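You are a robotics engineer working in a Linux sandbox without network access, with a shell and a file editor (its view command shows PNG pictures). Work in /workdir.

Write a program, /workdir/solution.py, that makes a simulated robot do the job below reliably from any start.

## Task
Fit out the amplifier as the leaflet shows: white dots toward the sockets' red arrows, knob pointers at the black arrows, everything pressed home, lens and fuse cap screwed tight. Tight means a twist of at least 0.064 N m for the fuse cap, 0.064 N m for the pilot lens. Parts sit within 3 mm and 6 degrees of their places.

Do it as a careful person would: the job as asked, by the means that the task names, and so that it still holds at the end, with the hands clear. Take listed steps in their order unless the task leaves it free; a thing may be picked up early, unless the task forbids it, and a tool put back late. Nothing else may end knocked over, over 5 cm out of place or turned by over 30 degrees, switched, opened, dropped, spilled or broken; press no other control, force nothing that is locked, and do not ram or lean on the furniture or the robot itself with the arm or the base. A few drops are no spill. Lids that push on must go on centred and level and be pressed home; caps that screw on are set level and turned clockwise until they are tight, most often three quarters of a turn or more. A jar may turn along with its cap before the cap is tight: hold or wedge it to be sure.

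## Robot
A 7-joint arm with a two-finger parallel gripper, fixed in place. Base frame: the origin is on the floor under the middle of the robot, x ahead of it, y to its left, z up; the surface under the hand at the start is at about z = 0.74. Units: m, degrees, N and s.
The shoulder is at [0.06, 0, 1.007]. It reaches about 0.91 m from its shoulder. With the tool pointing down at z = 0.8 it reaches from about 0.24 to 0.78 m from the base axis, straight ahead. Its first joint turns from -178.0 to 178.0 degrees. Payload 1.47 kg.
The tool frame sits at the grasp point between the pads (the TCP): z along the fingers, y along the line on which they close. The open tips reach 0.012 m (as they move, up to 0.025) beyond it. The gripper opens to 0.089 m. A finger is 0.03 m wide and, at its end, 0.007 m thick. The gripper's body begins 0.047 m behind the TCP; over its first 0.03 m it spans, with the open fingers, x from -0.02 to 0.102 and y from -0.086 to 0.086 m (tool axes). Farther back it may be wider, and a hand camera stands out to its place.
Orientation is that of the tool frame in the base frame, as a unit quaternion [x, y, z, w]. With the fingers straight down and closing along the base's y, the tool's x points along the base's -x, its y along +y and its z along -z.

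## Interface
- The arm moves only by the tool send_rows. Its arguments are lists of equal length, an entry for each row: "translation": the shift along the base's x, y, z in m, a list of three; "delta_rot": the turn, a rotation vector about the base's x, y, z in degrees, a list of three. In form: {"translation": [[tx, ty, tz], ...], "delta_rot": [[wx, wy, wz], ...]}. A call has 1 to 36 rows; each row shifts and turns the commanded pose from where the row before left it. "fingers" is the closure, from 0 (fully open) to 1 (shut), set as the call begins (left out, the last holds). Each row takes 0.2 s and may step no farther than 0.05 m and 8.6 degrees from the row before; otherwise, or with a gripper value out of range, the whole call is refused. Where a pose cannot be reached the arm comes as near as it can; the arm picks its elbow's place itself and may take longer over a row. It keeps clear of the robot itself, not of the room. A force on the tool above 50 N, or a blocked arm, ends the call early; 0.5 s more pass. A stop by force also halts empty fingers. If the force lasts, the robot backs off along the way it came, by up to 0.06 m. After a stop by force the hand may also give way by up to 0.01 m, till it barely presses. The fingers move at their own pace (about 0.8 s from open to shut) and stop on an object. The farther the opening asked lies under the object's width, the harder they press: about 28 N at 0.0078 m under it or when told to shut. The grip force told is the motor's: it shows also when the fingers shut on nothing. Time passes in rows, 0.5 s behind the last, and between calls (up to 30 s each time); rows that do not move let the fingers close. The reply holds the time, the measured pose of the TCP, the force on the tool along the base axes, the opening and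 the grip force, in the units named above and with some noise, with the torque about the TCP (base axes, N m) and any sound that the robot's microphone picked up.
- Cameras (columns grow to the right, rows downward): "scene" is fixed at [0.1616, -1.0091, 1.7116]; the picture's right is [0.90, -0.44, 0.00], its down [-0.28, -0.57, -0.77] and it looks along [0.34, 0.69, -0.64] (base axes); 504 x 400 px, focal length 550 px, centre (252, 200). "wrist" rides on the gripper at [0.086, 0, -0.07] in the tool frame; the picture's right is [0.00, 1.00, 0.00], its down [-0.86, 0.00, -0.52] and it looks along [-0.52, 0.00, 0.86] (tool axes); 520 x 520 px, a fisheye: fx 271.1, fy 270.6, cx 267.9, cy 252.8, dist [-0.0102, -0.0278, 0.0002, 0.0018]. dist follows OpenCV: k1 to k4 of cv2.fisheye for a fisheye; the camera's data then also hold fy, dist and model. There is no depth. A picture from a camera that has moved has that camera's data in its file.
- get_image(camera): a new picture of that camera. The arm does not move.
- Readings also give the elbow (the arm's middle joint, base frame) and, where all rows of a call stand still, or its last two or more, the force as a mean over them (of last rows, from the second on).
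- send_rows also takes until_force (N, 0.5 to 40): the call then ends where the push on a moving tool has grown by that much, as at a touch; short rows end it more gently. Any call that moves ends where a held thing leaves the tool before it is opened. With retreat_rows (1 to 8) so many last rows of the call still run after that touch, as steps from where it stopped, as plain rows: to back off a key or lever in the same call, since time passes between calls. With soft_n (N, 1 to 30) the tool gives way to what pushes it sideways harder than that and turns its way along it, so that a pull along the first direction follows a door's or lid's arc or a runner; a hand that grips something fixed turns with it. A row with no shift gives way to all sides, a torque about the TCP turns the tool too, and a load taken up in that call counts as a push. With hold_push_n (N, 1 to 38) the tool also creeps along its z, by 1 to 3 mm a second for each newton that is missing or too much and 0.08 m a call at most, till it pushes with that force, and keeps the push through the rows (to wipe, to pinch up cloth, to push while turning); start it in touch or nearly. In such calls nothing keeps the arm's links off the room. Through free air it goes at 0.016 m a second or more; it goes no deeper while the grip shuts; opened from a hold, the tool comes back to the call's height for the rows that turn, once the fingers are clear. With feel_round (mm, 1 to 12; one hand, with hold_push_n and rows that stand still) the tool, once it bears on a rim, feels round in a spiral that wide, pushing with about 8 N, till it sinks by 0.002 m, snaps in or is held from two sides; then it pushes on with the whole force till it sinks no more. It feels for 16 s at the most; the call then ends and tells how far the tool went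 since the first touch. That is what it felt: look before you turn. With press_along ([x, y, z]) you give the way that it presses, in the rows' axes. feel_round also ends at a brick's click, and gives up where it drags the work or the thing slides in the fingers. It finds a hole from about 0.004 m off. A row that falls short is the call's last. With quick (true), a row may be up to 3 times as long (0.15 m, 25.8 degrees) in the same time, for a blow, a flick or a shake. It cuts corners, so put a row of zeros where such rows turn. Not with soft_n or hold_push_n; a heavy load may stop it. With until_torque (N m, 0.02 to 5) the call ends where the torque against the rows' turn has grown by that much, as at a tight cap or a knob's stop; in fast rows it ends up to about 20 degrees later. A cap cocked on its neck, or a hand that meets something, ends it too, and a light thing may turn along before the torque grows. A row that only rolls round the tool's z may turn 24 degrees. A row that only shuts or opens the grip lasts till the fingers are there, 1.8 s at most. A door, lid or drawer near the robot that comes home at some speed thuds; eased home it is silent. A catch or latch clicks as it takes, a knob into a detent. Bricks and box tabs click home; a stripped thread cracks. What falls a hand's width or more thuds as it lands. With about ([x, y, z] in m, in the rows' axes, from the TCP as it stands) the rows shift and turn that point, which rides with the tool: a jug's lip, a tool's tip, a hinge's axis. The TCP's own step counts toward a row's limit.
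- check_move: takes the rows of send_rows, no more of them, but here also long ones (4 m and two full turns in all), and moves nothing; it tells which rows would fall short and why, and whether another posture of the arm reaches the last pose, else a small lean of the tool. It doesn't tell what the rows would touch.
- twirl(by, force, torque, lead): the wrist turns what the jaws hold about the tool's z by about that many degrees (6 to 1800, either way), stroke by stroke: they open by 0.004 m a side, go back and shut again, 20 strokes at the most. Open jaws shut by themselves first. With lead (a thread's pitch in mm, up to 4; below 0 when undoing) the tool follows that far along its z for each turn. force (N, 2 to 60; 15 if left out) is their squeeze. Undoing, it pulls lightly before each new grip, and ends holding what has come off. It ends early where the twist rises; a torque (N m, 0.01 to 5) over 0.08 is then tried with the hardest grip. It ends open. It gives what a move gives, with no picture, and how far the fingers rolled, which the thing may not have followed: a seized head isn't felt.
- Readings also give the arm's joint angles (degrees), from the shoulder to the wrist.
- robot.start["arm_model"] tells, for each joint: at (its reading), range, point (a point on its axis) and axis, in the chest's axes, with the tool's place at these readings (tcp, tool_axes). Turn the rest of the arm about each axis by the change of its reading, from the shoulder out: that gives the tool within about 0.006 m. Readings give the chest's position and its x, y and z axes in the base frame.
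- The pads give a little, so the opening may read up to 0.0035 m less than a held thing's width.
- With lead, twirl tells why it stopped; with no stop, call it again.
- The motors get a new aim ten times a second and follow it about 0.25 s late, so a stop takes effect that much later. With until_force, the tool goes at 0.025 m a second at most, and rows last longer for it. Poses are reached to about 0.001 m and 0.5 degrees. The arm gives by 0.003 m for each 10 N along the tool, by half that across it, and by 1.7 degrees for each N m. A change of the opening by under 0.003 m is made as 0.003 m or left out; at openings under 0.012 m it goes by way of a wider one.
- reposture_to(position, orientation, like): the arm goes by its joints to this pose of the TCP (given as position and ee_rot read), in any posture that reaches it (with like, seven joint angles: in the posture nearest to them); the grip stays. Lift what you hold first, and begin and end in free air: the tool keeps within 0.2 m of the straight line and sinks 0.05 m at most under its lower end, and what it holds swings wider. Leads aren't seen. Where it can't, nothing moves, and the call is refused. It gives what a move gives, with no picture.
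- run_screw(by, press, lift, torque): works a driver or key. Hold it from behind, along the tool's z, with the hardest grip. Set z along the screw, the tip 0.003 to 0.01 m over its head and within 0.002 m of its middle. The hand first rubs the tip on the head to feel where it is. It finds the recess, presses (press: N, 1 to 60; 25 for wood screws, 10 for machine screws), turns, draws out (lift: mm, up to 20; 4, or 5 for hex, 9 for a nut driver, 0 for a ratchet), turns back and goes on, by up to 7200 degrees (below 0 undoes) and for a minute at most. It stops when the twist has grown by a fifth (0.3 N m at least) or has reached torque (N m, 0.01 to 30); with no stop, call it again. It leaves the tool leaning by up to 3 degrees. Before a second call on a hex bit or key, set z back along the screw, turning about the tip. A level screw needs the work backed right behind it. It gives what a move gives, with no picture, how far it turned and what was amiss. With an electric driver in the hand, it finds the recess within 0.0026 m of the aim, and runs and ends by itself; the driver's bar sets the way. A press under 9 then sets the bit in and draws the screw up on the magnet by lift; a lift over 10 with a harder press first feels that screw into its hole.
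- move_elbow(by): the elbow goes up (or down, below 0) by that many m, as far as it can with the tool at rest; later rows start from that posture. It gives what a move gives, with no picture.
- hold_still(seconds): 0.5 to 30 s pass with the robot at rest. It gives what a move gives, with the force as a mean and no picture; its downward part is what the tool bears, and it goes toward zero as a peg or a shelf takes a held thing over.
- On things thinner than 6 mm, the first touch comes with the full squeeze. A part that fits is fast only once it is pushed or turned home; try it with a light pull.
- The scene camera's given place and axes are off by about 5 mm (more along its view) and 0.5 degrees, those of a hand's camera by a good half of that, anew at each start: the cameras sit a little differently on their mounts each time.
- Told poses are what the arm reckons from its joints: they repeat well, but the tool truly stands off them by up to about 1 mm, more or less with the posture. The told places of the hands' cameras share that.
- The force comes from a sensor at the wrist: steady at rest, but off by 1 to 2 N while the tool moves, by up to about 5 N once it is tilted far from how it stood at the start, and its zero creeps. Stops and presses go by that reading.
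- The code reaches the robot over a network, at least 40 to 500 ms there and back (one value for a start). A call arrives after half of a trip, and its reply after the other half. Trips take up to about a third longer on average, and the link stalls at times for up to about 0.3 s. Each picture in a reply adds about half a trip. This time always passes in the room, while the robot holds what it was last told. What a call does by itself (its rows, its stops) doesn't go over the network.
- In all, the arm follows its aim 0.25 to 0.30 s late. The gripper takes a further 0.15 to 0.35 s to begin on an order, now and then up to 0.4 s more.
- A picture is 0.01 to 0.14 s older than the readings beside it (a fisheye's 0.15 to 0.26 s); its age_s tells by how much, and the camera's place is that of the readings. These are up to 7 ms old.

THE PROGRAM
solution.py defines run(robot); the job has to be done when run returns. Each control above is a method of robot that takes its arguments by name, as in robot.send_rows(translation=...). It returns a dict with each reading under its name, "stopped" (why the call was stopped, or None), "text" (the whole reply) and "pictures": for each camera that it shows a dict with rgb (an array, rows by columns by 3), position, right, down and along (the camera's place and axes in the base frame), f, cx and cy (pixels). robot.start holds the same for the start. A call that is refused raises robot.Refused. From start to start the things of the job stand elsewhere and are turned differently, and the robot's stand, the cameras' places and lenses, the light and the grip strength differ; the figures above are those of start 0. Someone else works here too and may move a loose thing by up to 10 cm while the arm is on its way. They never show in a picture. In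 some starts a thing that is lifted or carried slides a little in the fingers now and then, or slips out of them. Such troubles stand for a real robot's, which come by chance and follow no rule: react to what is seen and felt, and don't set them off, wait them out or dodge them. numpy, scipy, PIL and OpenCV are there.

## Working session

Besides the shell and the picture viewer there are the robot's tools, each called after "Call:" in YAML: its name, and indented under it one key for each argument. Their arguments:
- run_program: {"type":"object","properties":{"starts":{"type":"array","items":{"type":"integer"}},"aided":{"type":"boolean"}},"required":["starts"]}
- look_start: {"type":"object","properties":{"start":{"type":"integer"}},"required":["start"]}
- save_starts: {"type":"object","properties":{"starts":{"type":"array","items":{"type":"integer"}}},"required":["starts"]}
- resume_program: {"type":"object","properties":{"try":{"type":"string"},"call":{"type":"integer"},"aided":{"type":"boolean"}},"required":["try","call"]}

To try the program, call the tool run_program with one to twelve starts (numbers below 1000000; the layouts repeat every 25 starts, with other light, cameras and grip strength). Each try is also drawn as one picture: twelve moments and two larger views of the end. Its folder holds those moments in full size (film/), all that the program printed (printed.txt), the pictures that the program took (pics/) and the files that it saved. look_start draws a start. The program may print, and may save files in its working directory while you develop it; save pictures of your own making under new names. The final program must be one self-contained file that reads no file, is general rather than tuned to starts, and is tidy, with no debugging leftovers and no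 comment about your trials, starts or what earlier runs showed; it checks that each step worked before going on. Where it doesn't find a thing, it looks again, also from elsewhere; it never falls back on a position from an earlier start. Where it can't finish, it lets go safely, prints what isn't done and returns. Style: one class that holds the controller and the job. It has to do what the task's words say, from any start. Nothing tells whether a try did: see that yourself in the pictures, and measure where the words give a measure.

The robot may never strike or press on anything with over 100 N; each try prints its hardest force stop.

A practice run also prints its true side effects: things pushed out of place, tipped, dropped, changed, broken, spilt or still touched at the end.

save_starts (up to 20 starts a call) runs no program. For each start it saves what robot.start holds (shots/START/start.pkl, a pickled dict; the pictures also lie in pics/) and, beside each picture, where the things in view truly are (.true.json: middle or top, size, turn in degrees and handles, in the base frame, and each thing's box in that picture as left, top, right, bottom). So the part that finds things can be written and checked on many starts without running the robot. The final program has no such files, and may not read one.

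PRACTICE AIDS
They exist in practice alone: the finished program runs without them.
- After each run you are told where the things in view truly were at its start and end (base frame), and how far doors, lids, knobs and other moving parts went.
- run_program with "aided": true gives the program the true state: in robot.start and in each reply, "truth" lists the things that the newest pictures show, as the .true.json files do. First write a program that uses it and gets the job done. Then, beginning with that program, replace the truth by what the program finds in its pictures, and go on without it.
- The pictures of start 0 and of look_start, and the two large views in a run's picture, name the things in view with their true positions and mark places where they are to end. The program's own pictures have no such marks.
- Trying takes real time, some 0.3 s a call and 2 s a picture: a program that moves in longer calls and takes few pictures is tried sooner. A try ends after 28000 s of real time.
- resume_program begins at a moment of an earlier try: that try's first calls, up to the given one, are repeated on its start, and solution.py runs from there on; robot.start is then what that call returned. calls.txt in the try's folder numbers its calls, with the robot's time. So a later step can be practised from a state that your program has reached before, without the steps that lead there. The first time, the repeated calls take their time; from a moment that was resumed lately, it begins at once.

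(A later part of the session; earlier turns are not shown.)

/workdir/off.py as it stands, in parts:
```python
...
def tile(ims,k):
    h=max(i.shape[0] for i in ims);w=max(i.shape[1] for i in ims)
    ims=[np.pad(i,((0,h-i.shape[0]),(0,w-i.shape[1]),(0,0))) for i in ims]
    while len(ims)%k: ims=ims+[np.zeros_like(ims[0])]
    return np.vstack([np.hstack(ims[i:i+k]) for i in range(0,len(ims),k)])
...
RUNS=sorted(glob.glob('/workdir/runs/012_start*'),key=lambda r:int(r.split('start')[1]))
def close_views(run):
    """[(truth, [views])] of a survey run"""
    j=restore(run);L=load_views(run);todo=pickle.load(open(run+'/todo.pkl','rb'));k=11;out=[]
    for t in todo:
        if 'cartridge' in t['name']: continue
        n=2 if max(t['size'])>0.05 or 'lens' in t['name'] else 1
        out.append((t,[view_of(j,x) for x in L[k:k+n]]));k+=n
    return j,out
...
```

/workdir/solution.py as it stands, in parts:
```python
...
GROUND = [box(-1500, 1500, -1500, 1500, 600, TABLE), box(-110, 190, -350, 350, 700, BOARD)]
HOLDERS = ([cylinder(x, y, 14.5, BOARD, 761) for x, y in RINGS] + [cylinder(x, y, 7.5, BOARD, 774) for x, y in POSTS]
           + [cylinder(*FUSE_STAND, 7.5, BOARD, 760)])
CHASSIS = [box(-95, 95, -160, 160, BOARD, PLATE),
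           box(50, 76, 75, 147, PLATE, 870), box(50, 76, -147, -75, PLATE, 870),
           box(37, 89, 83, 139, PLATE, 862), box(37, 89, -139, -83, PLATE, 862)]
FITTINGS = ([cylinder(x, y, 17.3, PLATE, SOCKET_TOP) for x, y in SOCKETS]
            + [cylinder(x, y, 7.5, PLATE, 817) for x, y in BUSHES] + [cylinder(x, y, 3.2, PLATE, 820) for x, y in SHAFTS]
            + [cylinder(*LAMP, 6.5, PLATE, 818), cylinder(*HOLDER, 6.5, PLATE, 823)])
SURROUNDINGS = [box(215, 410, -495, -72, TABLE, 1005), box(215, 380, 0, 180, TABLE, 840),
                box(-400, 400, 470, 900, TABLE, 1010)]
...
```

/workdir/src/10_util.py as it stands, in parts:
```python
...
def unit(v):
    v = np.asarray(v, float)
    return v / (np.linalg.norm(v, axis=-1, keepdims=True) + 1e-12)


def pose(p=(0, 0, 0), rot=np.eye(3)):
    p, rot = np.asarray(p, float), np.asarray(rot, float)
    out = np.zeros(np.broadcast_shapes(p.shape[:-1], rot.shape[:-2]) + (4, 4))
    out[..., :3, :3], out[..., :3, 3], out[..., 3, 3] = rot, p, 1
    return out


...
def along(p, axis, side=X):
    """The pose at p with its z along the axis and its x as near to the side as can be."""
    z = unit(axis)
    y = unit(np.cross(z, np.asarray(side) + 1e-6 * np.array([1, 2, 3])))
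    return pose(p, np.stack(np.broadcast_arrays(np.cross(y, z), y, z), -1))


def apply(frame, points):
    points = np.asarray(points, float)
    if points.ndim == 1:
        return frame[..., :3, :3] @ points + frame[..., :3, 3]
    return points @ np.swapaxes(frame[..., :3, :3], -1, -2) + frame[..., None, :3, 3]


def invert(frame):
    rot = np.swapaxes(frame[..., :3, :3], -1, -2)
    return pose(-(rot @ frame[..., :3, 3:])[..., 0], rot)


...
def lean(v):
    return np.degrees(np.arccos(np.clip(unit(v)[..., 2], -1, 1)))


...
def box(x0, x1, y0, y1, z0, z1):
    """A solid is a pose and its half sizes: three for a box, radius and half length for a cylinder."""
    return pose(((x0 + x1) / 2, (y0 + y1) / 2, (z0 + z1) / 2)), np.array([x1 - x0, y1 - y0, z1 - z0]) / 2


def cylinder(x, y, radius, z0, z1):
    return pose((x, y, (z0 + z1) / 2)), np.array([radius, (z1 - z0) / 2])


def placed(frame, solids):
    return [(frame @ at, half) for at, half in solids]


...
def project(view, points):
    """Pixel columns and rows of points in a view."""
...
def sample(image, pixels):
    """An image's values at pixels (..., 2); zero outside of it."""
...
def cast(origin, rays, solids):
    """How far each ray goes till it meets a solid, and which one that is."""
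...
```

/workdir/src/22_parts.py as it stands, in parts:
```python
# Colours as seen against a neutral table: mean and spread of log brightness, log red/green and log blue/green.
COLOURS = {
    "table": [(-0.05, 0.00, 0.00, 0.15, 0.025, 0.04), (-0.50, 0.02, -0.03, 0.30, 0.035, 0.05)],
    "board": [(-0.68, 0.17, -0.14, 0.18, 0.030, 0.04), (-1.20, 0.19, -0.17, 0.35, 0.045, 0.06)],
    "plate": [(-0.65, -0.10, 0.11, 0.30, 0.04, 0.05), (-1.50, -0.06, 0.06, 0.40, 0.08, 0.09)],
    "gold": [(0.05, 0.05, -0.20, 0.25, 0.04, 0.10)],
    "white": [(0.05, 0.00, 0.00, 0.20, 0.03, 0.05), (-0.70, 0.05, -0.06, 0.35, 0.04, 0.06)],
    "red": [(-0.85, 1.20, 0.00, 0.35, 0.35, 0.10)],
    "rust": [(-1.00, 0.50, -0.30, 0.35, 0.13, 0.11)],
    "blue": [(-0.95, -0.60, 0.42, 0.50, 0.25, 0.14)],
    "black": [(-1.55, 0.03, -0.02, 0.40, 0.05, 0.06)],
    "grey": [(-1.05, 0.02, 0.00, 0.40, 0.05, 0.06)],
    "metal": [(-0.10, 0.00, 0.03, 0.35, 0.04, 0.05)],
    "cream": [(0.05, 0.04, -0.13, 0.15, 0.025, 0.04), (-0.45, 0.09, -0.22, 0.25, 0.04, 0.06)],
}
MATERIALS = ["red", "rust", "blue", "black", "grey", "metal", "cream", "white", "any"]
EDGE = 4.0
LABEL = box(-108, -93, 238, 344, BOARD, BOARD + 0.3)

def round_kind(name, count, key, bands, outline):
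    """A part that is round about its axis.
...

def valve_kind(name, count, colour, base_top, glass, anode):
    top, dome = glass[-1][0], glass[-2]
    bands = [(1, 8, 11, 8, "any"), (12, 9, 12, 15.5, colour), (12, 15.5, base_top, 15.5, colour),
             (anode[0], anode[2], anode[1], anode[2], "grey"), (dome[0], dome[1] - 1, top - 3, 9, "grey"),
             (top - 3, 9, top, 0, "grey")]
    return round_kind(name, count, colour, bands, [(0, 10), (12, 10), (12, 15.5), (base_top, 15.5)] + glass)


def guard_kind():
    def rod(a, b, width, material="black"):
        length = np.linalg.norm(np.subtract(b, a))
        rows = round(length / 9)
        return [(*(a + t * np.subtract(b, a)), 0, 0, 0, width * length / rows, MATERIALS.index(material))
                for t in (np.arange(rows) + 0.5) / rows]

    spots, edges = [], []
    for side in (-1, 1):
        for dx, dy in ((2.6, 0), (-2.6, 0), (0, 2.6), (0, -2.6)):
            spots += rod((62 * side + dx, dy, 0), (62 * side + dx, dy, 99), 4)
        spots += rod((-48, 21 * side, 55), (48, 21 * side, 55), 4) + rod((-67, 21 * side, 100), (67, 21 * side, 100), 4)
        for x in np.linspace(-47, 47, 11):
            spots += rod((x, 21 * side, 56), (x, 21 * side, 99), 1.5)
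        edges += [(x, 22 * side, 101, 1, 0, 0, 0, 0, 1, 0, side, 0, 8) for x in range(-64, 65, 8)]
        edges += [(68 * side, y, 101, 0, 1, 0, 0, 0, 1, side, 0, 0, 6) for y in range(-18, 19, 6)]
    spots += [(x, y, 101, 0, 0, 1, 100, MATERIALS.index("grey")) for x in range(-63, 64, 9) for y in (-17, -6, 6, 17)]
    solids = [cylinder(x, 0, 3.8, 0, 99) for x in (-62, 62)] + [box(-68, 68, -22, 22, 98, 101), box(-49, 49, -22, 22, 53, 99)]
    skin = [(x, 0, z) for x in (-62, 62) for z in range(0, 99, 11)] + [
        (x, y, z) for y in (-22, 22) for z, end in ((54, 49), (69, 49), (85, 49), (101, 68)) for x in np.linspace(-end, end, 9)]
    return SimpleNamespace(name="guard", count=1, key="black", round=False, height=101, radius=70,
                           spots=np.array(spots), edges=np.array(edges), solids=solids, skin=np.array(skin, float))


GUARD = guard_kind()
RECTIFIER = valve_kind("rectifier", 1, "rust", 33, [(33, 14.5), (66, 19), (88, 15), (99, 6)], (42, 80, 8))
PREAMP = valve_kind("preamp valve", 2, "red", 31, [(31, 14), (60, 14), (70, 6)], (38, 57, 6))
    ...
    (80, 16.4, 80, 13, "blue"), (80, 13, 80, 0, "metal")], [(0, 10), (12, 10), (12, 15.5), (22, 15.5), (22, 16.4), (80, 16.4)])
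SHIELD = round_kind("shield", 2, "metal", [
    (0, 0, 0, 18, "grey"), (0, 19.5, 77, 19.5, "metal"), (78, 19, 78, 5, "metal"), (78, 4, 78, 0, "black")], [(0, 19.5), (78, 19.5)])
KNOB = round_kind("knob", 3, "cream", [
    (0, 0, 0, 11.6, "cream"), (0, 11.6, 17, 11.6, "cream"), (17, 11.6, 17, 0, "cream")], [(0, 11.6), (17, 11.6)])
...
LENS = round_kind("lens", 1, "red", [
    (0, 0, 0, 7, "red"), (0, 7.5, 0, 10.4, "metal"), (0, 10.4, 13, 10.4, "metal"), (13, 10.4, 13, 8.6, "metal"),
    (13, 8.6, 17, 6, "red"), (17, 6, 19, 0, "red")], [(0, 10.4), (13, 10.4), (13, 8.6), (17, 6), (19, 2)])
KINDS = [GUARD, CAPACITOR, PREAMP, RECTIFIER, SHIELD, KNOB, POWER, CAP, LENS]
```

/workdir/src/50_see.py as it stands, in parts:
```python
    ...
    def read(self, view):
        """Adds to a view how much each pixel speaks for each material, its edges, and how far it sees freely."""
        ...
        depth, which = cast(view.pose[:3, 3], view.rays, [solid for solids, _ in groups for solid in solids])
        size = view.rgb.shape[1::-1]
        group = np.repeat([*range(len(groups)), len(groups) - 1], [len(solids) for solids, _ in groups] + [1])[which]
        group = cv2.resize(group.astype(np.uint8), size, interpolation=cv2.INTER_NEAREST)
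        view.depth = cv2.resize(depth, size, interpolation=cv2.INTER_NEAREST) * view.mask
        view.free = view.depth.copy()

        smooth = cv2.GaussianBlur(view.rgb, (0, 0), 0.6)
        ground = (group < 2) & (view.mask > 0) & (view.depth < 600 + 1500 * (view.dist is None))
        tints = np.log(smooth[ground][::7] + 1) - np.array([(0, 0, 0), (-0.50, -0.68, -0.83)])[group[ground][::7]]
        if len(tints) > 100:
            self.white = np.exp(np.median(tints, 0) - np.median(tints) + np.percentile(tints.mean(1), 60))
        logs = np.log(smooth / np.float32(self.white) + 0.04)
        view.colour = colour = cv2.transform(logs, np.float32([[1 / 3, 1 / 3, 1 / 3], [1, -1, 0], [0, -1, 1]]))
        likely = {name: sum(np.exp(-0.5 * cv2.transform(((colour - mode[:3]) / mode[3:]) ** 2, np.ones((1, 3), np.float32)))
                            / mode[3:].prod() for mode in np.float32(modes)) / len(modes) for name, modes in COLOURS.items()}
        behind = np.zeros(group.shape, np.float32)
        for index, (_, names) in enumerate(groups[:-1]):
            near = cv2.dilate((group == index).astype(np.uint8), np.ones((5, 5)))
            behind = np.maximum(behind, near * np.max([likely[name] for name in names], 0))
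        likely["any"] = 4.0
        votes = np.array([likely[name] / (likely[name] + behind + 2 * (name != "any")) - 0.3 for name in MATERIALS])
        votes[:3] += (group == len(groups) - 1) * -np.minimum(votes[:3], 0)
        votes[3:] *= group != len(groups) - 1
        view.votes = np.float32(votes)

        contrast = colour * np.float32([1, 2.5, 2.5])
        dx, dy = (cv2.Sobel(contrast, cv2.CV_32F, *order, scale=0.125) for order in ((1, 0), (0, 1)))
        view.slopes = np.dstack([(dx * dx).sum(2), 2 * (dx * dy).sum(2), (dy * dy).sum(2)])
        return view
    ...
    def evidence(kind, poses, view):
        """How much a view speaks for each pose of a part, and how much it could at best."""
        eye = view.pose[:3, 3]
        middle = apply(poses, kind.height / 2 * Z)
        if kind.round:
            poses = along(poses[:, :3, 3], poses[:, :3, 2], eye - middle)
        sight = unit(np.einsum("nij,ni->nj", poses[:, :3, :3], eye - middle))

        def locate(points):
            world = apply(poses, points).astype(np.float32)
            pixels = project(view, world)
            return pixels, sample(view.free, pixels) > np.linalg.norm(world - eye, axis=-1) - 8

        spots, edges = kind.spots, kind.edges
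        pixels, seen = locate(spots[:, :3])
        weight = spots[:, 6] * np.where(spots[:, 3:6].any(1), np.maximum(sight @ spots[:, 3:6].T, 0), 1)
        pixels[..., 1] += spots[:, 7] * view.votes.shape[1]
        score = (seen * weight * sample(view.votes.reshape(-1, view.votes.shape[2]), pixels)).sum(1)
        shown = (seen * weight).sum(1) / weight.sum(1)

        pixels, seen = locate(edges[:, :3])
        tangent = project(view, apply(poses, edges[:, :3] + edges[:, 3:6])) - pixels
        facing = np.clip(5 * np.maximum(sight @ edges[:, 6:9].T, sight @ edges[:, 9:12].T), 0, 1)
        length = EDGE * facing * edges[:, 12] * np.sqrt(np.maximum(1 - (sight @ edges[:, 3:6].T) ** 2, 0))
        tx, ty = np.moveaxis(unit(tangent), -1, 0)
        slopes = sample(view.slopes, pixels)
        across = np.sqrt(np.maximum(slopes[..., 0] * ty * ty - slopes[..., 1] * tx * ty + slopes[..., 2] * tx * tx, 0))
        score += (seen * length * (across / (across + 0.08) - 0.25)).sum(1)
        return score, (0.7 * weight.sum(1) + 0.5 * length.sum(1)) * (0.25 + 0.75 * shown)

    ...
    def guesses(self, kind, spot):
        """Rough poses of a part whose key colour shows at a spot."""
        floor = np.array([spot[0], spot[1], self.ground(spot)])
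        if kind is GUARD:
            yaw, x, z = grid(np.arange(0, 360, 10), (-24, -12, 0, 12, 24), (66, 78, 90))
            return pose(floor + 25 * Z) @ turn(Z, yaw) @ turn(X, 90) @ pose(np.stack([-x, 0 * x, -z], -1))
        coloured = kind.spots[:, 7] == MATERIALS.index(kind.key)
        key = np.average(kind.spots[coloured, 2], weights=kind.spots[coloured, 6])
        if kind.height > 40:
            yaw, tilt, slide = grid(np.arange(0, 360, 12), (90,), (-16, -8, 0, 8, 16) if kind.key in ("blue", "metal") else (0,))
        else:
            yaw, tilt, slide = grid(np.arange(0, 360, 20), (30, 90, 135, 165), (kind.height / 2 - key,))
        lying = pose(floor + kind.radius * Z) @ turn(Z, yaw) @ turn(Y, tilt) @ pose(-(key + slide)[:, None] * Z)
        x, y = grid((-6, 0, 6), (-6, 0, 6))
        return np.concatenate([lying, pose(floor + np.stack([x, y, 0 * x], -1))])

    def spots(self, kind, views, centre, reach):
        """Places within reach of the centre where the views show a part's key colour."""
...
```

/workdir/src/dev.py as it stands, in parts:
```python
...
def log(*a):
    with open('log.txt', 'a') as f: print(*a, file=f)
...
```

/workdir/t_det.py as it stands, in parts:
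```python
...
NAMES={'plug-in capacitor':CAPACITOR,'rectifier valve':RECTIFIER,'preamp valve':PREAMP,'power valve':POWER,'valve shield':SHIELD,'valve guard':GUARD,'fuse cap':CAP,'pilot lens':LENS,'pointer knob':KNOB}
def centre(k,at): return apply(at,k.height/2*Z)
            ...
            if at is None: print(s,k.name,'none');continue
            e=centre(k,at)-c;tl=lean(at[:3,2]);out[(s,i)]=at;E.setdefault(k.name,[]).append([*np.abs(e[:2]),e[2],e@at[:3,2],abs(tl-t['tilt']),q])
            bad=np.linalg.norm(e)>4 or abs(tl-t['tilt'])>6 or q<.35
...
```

View /workdir/tmp/a.png

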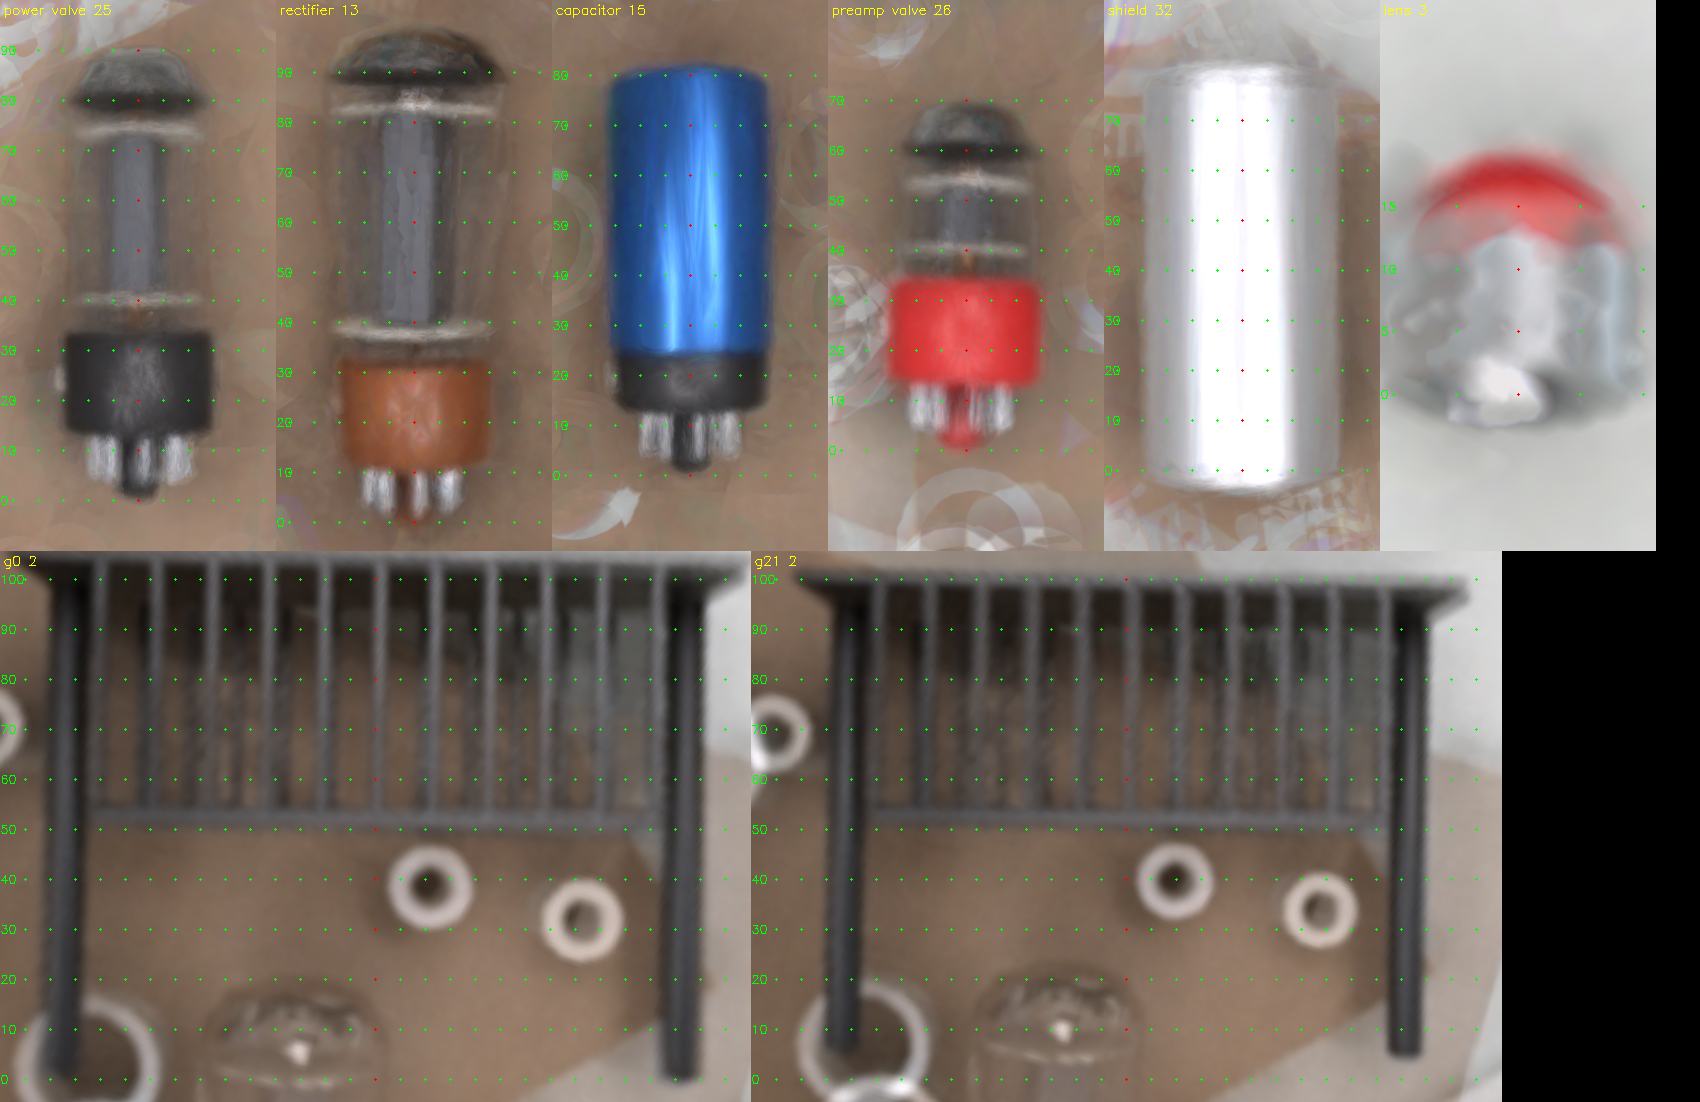

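```bash
cd /workdir; python3 - <<'E'
s=open('src/22_parts.py').read()
a=s.index('def valve_kind');b=s.index('def guard_kind')
s=s[:a]+'''def valve_kind(name, count, colour, base, glass, anode):
    (shoulder, radius), (top, crown) = glass[-2:]
    bands = [(4, 9, base[0] - 1, 9, "any"), (base[0], 10, base[0], 15.3, colour), (base[0], 15.3, base[1], 15.3, colour),
             (anode[0], 6, anode[1], 6, "grey"), (shoulder, radius - 1, top - 2, crown + 1, "grey"), (top - 2, crown + 1, top, 0, "grey")]
    return round_kind(name, count, colour, bands, [(0, 4), (3, 4), (3, 10), (base[0], 10), (base[0], 15.3), (base[1], 15.3)] + glass)


'''+s[b:]
s=s.replace('''rod((-48, 21 * side, 55), (48, 21 * side, 55), 4)''','''rod((-52, 21 * side, 52), (52, 21 * side, 52), 4)''').replace("np.linspace(-47, 47, 11)","range(-50, 51, 10)").replace("(x, 21 * side, 56)","(x, 21 * side, 54)")
s=s.replace("box(-49, 49, -22, 22, 53, 99)","box(-52, 52, -22, 22, 50, 99)").replace("((54, 49), (69, 49), (85, 49), (101, 68))","((50, 52), (67, 52), (84, 52), (101, 68))").replace("cylinder(x, 0, 3.8, 0, 99)","cylinder(x, 0, 4, 0, 99)")
a=s.index('RECTIFIER =');b=s.index('SHIELD =')
s=s[:a]+'''RECTIFIER = valve_kind("rectifier", 1, "rust", (12, 32), [(32, 15), (50, 18.5), (82, 18.5), (88, 17.5), (99, 8)], (40, 81))
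PREAMP = valve_kind("preamp valve", 2, "red", (13, 33.5), [(33.5, 14), (60, 14), (70, 7)], (41, 52))
POWER = valve_kind("power valve", 2, "black", (13, 33.5), [(33.5, 14.8), (80, 14.6), (90, 7)], (41, 73))
CAPACITOR = round_kind("capacitor", 1, "blue", [
    (4, 9, 12, 9, "any"), (13, 10, 13, 15.3, "black"), (13, 15.3, 24.5, 15.3, "black"), (24.5, 16.4, 80, 16.4, "blue"),
    (80, 16.4, 80, 13, "blue"), (80, 13, 80, 0, "metal")],
    [(0, 4), (3, 4), (3, 10), (13, 10), (13, 15.3), (24.5, 15.3), (24.5, 16.4), (80, 16.4)])
'''+s[b:]
s=s.replace('''(0, 10.4, 13, 10.4, "metal"), (13, 10.4, 13, 8.6, "metal"),
    (13, 8.6, 17, 6, "red"), (17, 6, 19, 0, "red")], [(0, 10.4), (13, 10.4), (13, 8.6), (17, 6), (19, 2)])''','''(0, 10.4, 12, 10.4, "chrome"), (12, 10.4, 12, 8.6, "metal"),
    (12, 8.6, 17, 6, "red"), (17, 6, 19, 0, "red")], [(0, 10.4), (12, 10.4), (12, 8.6), (17, 6), (19, 2)])''')
s=s.replace('''(0, 0, 0, 7, "red")''','''(0, 0, 0, 7, "wine")''')
s=s.replace('''MATERIALS = ["red", "rust", "blue", "black", "grey", "metal", "cream", "white", "any"]''','''MATERIALS = ["red", "rust", "blue", "wine", "black", "grey", "metal", "chrome", "cream", "white", "any"]''')
s=s.replace('''    "cream":''','''    "chrome": [(-0.50, 0.04, -0.03, 0.5, 0.06, 0.07)],
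    "wine": [(-1.60, 0.60, 0.00, 0.4, 0.5, 0.1)],
    "cream":''')
open('src/22_parts.py','w').write(s)
s=open('src/50_see.py').read()
s=s.replace('''        pixels[..., 1] += spots[:, 7]''','''        if kind is GUARD:
            ray = apply(invert(poses), eye)[:, None] - spots[:, :3]
            cross = spots[:, :2] + ray[..., :2] * ((100 - spots[:, 2]) / np.maximum(ray[..., 2], 1e-3))[..., None]
            weight *= (spots[:, 2] > 99) | (np.abs(cross) > (68, 22)).any(-1)
        pixels[..., 1] += spots[:, 7]''')
open('src/50_see.py','w').write(s)
E
cat > t_gmm.py <<'E'
from t_det import *
np.set_printoptions(precision=2)
F=pickle.load(open('tmp/truefits.pkl','rb'));D={}
for r in RUNS:
    s=r.split('start')[1];j,C=close_views(r)
    sol=[x for i,(t,V) in enumerate(C) for x in placed(F[(s,i)],NAMES[t['name']].solids)]
    for i,(t,V) in enumerate(C):
        k=NAMES[t['name']];at=F[(s,i)]
        for v in V:
            j.read(v);eye=v.pose[:3,3];m=centre(k,at);f=along(at[:3,3],at[:3,2],eye-m) if k.round else at
            sight=unit((eye-m)@f[:3,:3]);W=apply(f,k.spots[:,:3]);px=project(v,W)
            ok=((k.spots[:,3:6]@sight>.35)|((~k.spots[:,3:6].any(1))&(t['tilt']>45)&(np.abs(k.spots[:,0])>55)&(k.spots[:,2]<95)))&(sample(v.depth,px)>np.linalg.norm(W-eye,axis=1)-8)
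            if t['tilt']<45 and k.height>40 and k.round: ok&=k.spots[:,2]>k.height-12
            col=sample(v.colour,px)
            for q,n in enumerate(MATERIALS):
                sel=ok&(k.spots[:,7]==q)
                if sel.any(): D.setdefault((n,k.name),[]).append(col[sel])
            st=placed(j.bench,GROUND+HOLDERS+SURROUNDINGS)+placed(j.amp,CHASSIS+FITTINGS)
            d,w=cast(eye,v.rays[::2,::2],st+sol);P=apply(invert(j.bench),eye+v.rays[::2,::2]*d[...,None]);c=v.colour[::4,::4];near=(np.linalg.norm(P-apply(invert(j.bench),m),axis=-1)<110)&(v.mask[::4,::4]>0)
            n0=len(st)-len(CHASSIS+FITTINGS)
            for n,sel in (('table',(w==0)&(P[...,1]<385)),('board',w==1),('ring',(w>=2)&(w<11)),('chassis',(w==n0)&((P[...,0]>-42)|(P[...,2]<800))),('gold',(w==n0)&(P[...,0]<-46)&(P[...,0]>-88)&(P[...,2]>802)&(np.abs(P[...,1])<150))):
                sel=cv2.erode(sel.astype(np.uint8),np.ones((2,2)))>0
                D.setdefault((n,''),[]).append(c[sel&near])
def gmm(x,K):
    q=np.percentile(x[:,0],np.linspace(0,100,2*K+1)[1::2]);mu=np.tile(np.median(x,0),(K,1));mu[:,0]=q;sd=np.tile(1.5*np.median(np.abs(x-np.median(x,0)),0),(K,1));w=np.ones(K)/K
    for _ in range(25):
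        p=w[:,None]*np.exp(-.5*(((x-mu[:,None])/sd[:,None])**2).sum(2))/sd.prod(1)[:,None];R=p/(p.sum(0)+.25)
        mu=R@x/R.sum(1)[:,None];sd=np.sqrt(np.einsum('kn,knd->kd',R,(x-mu[:,None])**2)/R.sum(1)[:,None])+.002;w=R.sum(1)/len(x)
    return '  '.join('%.2f:%s%s'%(a,b,c) for a,b,c in zip(w,mu,sd))
for k in sorted(D):
    x=np.vstack(D[k]);x=x[::max(1,len(x)//20000)]
    if len(x)>30 and k[0]!='any': print(k,len(x),gmm(x,2))
E
python3 t_gmm.py
```

```text
('black', 'capacitor') 630 0.43:[-1.37  0.04 -0.01][0.28 0.08 0.07]  0.56:[-0.97  0.01  0.03][0.36 0.02 0.03]
('black', 'fuse cap') 408 0.45:[-1.13  0.08 -0.04][0.15 0.03 0.03]  0.55:[-0.9   0.03  0.01][0.2  0.02 0.02]
('black', 'guard') 704 0.32:[-1.47  0.07 -0.04][0.36 0.04 0.04]  0.67:[-1.17  0.01  0.03][0.24 0.02 0.03]
('black', 'power valve') 1684 0.25:[-1.48  0.1  -0.06][0.34 0.04 0.05]  0.73:[-1.11  0.03  0.01][0.37 0.03 0.03]
('blue', 'capacitor') 2336 0.32:[-0.82 -0.34  0.36][0.54 0.14 0.08]  0.61:[-0.93 -0.59  0.51][0.33 0.08 0.04]
('board', '') 20205 0.27:[-0.9   0.19 -0.16][0.19 0.02 0.03]  0.70:[-0.57  0.18 -0.15][0.09 0.01 0.02]
('chassis', '') 31681 0.43:[-1.47  0.05 -0.03][0.19 0.06 0.06]  0.56:[-0.66 -0.1   0.12][0.28 0.02 0.02]
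('chrome', 'lens') 368 0.44:[-0.79  0.17 -0.1 ][0.26 0.05 0.08]  0.55:[-0.28  0.02  0.01][0.21 0.03 0.02]
('cream', 'knob') 1706 0.20:[-0.15  0.05 -0.09][0.17 0.01 0.02]  0.80:[ 0.12  0.04 -0.07][0.07 0.01 0.02]
('gold', '') 3247 0.53:[ 0.07  0.06 -0.15][0.18 0.02 0.03]  0.46:[ 0.25  0.01 -0.07][0.08 0.02 0.06]
('grey', 'guard') 1020 0.44:[-0.92  0.03  0.01][0.16 0.02 0.02]  0.55:[-0.45  0.01  0.03][0.18 0.01 0.01]
('grey', 'power valve') 1880 0.30:[-1.04  0.08 -0.05][0.25 0.04 0.04]  0.67:[-0.67  0.01  0.02][0.3  0.02 0.03]
('grey', 'preamp valve') 1223 0.34:[-1.09  0.1  -0.08][0.26 0.05 0.05]  0.61:[-0.71  0.02  0.  ][0.29 0.03 0.04]
('grey', 'rectifier') 966 0.33:[-1.2   0.09 -0.06][0.26 0.05 0.06]  0.64:[-0.69  0.01  0.03][0.25 0.02 0.03]
('grey', 'shield') 224 0.28:[-0.8   0.08 -0.05][0.16 0.07 0.06]  0.70:[-0.26  0.    0.03][0.38 0.02 0.02]
('metal', 'capacitor') 52 0.53:[-0.88  0.12 -0.07][0.07 0.03 0.03]  0.46:[-0.7  -0.05  0.11][0.17 0.11 0.12]
('metal', 'lens') 420 0.45:[-0.47  0.33 -0.  ][0.16 0.21 0.03]  0.53:[0.03 0.14 0.04][0.11 0.09 0.02]
('metal', 'shield') 5418 0.21:[-0.52  0.07 -0.04][0.15 0.04 0.04]  0.77:[-0.07  0.    0.03][0.26 0.02 0.03]
('red', 'lens') 728 0.58:[-0.94  1.41  0.07][0.14 0.18 0.04]  0.41:[-0.49  0.75  0.05][0.21 0.25 0.03]
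('red', 'preamp valve') 1636 0.64:[-0.88  1.11 -0.02][0.16 0.14 0.04]  0.30:[-0.48  0.7   0.01][0.18 0.21 0.03]
('ring', '') 10294 0.41:[-1.16  0.15 -0.12][0.19 0.04 0.03]  0.58:[-0.27  0.03 -0.01][0.35 0.02 0.03]
('rust', 'rectifier') 584 0.57:[-1.01  0.49 -0.37][0.22 0.05 0.07]  0.40:[-0.67  0.32 -0.17][0.23 0.08 0.07]
('table', '') 21175 0.14:[-0.2   0.   -0.01][0.12 0.01 0.01]  0.85:[ 0. -0.  0.][0.05 0.01 0.01]
('white', 'fuse cap') 144 0.52:[0.09 0.01 0.01][0.05 0.01 0.01]  0.48:[0.2  0.   0.02][0.03 0.01 0.01]
('wine', 'lens') 48 0.47:[-1.67  1.36  0.15][0.24 0.33 0.04]  0.50:[-1.02  0.23  0.02][0.45 0.16 0.06]
```

```bash
cd /workdir; python3 - <<'E'
s=open('src/22_parts.py').read()
a=s.index('COLOURS = {');b=s.index('MATERIALS =')
s=s[:a]+'''COLOURS = {
    "table": [(0.00, 0.00, 0.00, 0.08, 0.014, 0.016), (-0.25, 0.005, -0.015, 0.20, 0.018, 0.022)],
    "board": [(-0.58, 0.18, -0.15, 0.13, 0.02, 0.025), (-0.95, 0.19, -0.16, 0.27, 0.028, 0.038)],
    "plate": [(-0.66, -0.10, 0.12, 0.30, 0.03, 0.03), (-1.45, 0.04, -0.02, 0.25, 0.06, 0.06)],
    "gold": [(0.07, 0.06, -0.15, 0.20, 0.025, 0.04), (0.25, 0.01, -0.07, 0.10, 0.025, 0.06)],
    "white": [(0.12, 0.01, 0.01, 0.14, 0.02, 0.025), (-0.40, 0.04, -0.02, 0.35, 0.035, 0.04)],
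    "red": [(-0.90, 1.20, 0.01, 0.22, 0.25, 0.06), (-0.50, 0.72, 0.02, 0.22, 0.24, 0.05)],
    "wine": [(-1.67, 1.30, 0.12, 0.30, 0.35, 0.08), (-1.40, 0.35, 0.03, 0.45, 0.20, 0.07)],
    "rust": [(-1.00, 0.49, -0.37, 0.27, 0.07, 0.08), (-0.67, 0.34, -0.18, 0.23, 0.07, 0.07)],
    "blue": [(-0.82, -0.34, 0.36, 0.55, 0.14, 0.09), (-0.93, -0.59, 0.51, 0.35, 0.10, 0.06)],
    "black": [(-1.10, 0.02, 0.015, 0.33, 0.028, 0.032), (-1.50, 0.08, -0.045, 0.33, 0.045, 0.05)],
    "grey": [(-0.68, 0.01, 0.02, 0.30, 0.025, 0.03), (-1.08, 0.08, -0.05, 0.27, 0.045, 0.045)],
    "metal": [(0.00, 0.00, 0.03, 0.28, 0.02, 0.028), (-0.48, 0.05, -0.02, 0.20, 0.045, 0.045)],
    "chrome": [(-0.22, 0.01, 0.01, 0.28, 0.03, 0.03), (-0.80, 0.15, -0.09, 0.28, 0.06, 0.08)],
    "cream": [(0.12, 0.04, -0.07, 0.10, 0.015, 0.025), (-0.20, 0.06, -0.10, 0.22, 0.022, 0.03)],
}
'''+s[b:]
open('src/22_parts.py','w').write(s)
s=open('src/50_see.py').read()
a=s.index('        ground = (group < 2)');b=s.index('        behind = ')
s=s[:a]+'''        plain = [(group == index) & (view.depth > 0) & (view.depth < 500 + 1500 * (view.dist is None)) for index in (0, 1)]
        for pixels, tint in zip(plain[::-1], ((0.61, 0.51, 0.43), 1)):
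            if pixels.sum() > 4000:
                tints = smooth[pixels][::5]
                brightness = tints.sum(1)
                low, high = np.percentile(brightness, (45, 80))
                self.white = tints[(brightness >= low) & (brightness <= high)].mean(0) / tint
        logs = np.log(smooth / np.float32(self.white) / 1.04 + 0.04)
        view.colour = colour = cv2.transform(logs, np.float32([[1 / 3, 1 / 3, 1 / 3], [1, -1, 0], [0, -1, 1]]))
        likely = {}
        for name, modes in COLOURS.items():
            modes = np.float32(modes)
            if name == "board" and plain[1].sum() > 4000:
                modes[:, 1:3] += np.clip(np.median(colour[plain[1]][::5, 1:], 0) - modes[0, 1:3], -0.04, 0.04)
            squares = [cv2.transform(((colour - mode[:3]) / mode[3:]) ** 2, np.ones((1, 3), np.float32)) for mode in modes]
            likely[name] = sum(np.exp(-0.5 * square) / (2 * mode[3:].prod()) for square, mode in zip(squares, modes))
'''+s[b:]
s=s.replace('likely["any"] = 4.0','likely["any"] = 10.0').replace('behind + 2 * (name','behind + 5 * (name')
open('src/50_see.py','w').write(s)
s=open('t_det.py').read()
s=s.replace("tl=lean(at[:3,2]);","tl=lean(at[:3,2]);tl=180-tl if k is KNOB and tl>90 else tl;")
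open('t_det.py','w').write(s)
E
time python3 t_det.py a
```

```text
0 lens [ 0.2 -0.7  1.1] tilt 19/27 q0.74 0.4 0.2
1 lens [1.2 0.5 3.3] tilt 21/0 q0.77 0.3 0.3
1 knob [ 0.5 -0.1  0.2] tilt 20/26 q0.84 0.2 0.2
1 shield [ 0.1  0.8 -0.7] tilt 99/80 q0.68 0.3 0.3
1 shield [-0.1  0.2 -1.1] tilt 99/80 q0.65 0.3 0.3
2 lens [ 0.8 -0.9 -0.5] tilt 132/139 q0.45 0.3 0.3
2 guard [ 0.3 -4.1 -0.3] tilt 5/0 q0.75 0.3 0.5
2 knob [-3.1  0.2 -4.4] tilt 1/32 q0.80 0.1 0.1
3 guard [-0.2  3.9 -0.9] tilt 5/0 q0.78 0.3 0.5
3 power valve [13.  -1.3  1.1] tilt 92/91 q0.48 0.3 0.2
3 shield [ 0.5 -6.1 -0.5] tilt 90/90 q0.36 0.3 0.2
4 lens [0.2 1.9 1.7] tilt 76/90 q0.50 0.3 0.3
4 guard [ 0.   8.3 -0.8] tilt 11/0 q0.82 0.3 0.7
4 power valve [ 91.7 -35.3  12.4] tilt 69/91 q0.74 0.3 0.5
4 rectifier [-2.2 -0.9  1.8] tilt 79/86 q0.67 0.3 0.2
7 lens [0.3 0.4 3.1] tilt 20/0 q0.74 0.3 0.2
7 guard [ 0.5 -4.3 -0. ] tilt 5/0 q0.81 0.3 0.4
9 lens [-0.1  1.9 -0.1] tilt 154/166 q0.48 0.3 0.2
9 shield [ 64.  -20.7  -0.9] tilt 90/90 q0.88 0.3 0.4
13 lens [0.5 1.  2.3] tilt 20/0 q0.75 0.3 0.2
13 preamp valve [ 1.7 -0.2 -0.3] tilt 83/93 q0.80 0.3 0.2
14 shield [ 2.7 -0.9 -0.9] tilt 81/100 q0.44 0.3 0.3
14 power valve [ 3.5  0.6 -2.3] tilt 3/0 q0.66 0.3 0.4
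14 guard [ -8.3  49.6 -14. ] tilt 88/87 q0.51 0.3 0.6
14 lens [-2.  -0.7  2.9] tilt 20/0 q0.73 0.3 0.2
15 lens [-0.5  0.4 -0. ] tilt 19/0 q0.71 0.3 0.3
18 lens [ 0.7 -0.3  3.1] tilt 21/0 q0.70 0.3 0.2
18 power valve [-0.2  2.1  1.8] tilt 84/91 q0.65 0.3 0.5
lens [ 0.48  0.74  1.39  1.75 16.4   0.73] minq 0.45
guard [ 0.77  3.57 -0.57 -1.35  3.26  0.81] minq 0.51
fuse cap [0.31 0.13 0.1  0.1  0.72 0.94] minq 0.91
power valve [ 0.73  0.58 -0.33  0.62  1.22  0.72] minq 0.48
rectifier [ 1.    0.9  -0.11  1.57  0.84  0.74] minq 0.63
capacitor [ 0.38  0.31 -1.18 -0.06  0.04  0.8 ] minq 0.76
knob [0.31 0.22 0.64 0.64 0.86 1.02] minq 0.54
preamp valve [ 0.69  0.83 -0.31  0.3   0.83  0.81] minq 0.62
shield [ 0.8   0.31 -0.49  0.24  0.03  0.65] minq 0.36
real	1m33.463s
user	1m31.883s
sys	0m0.845s
```

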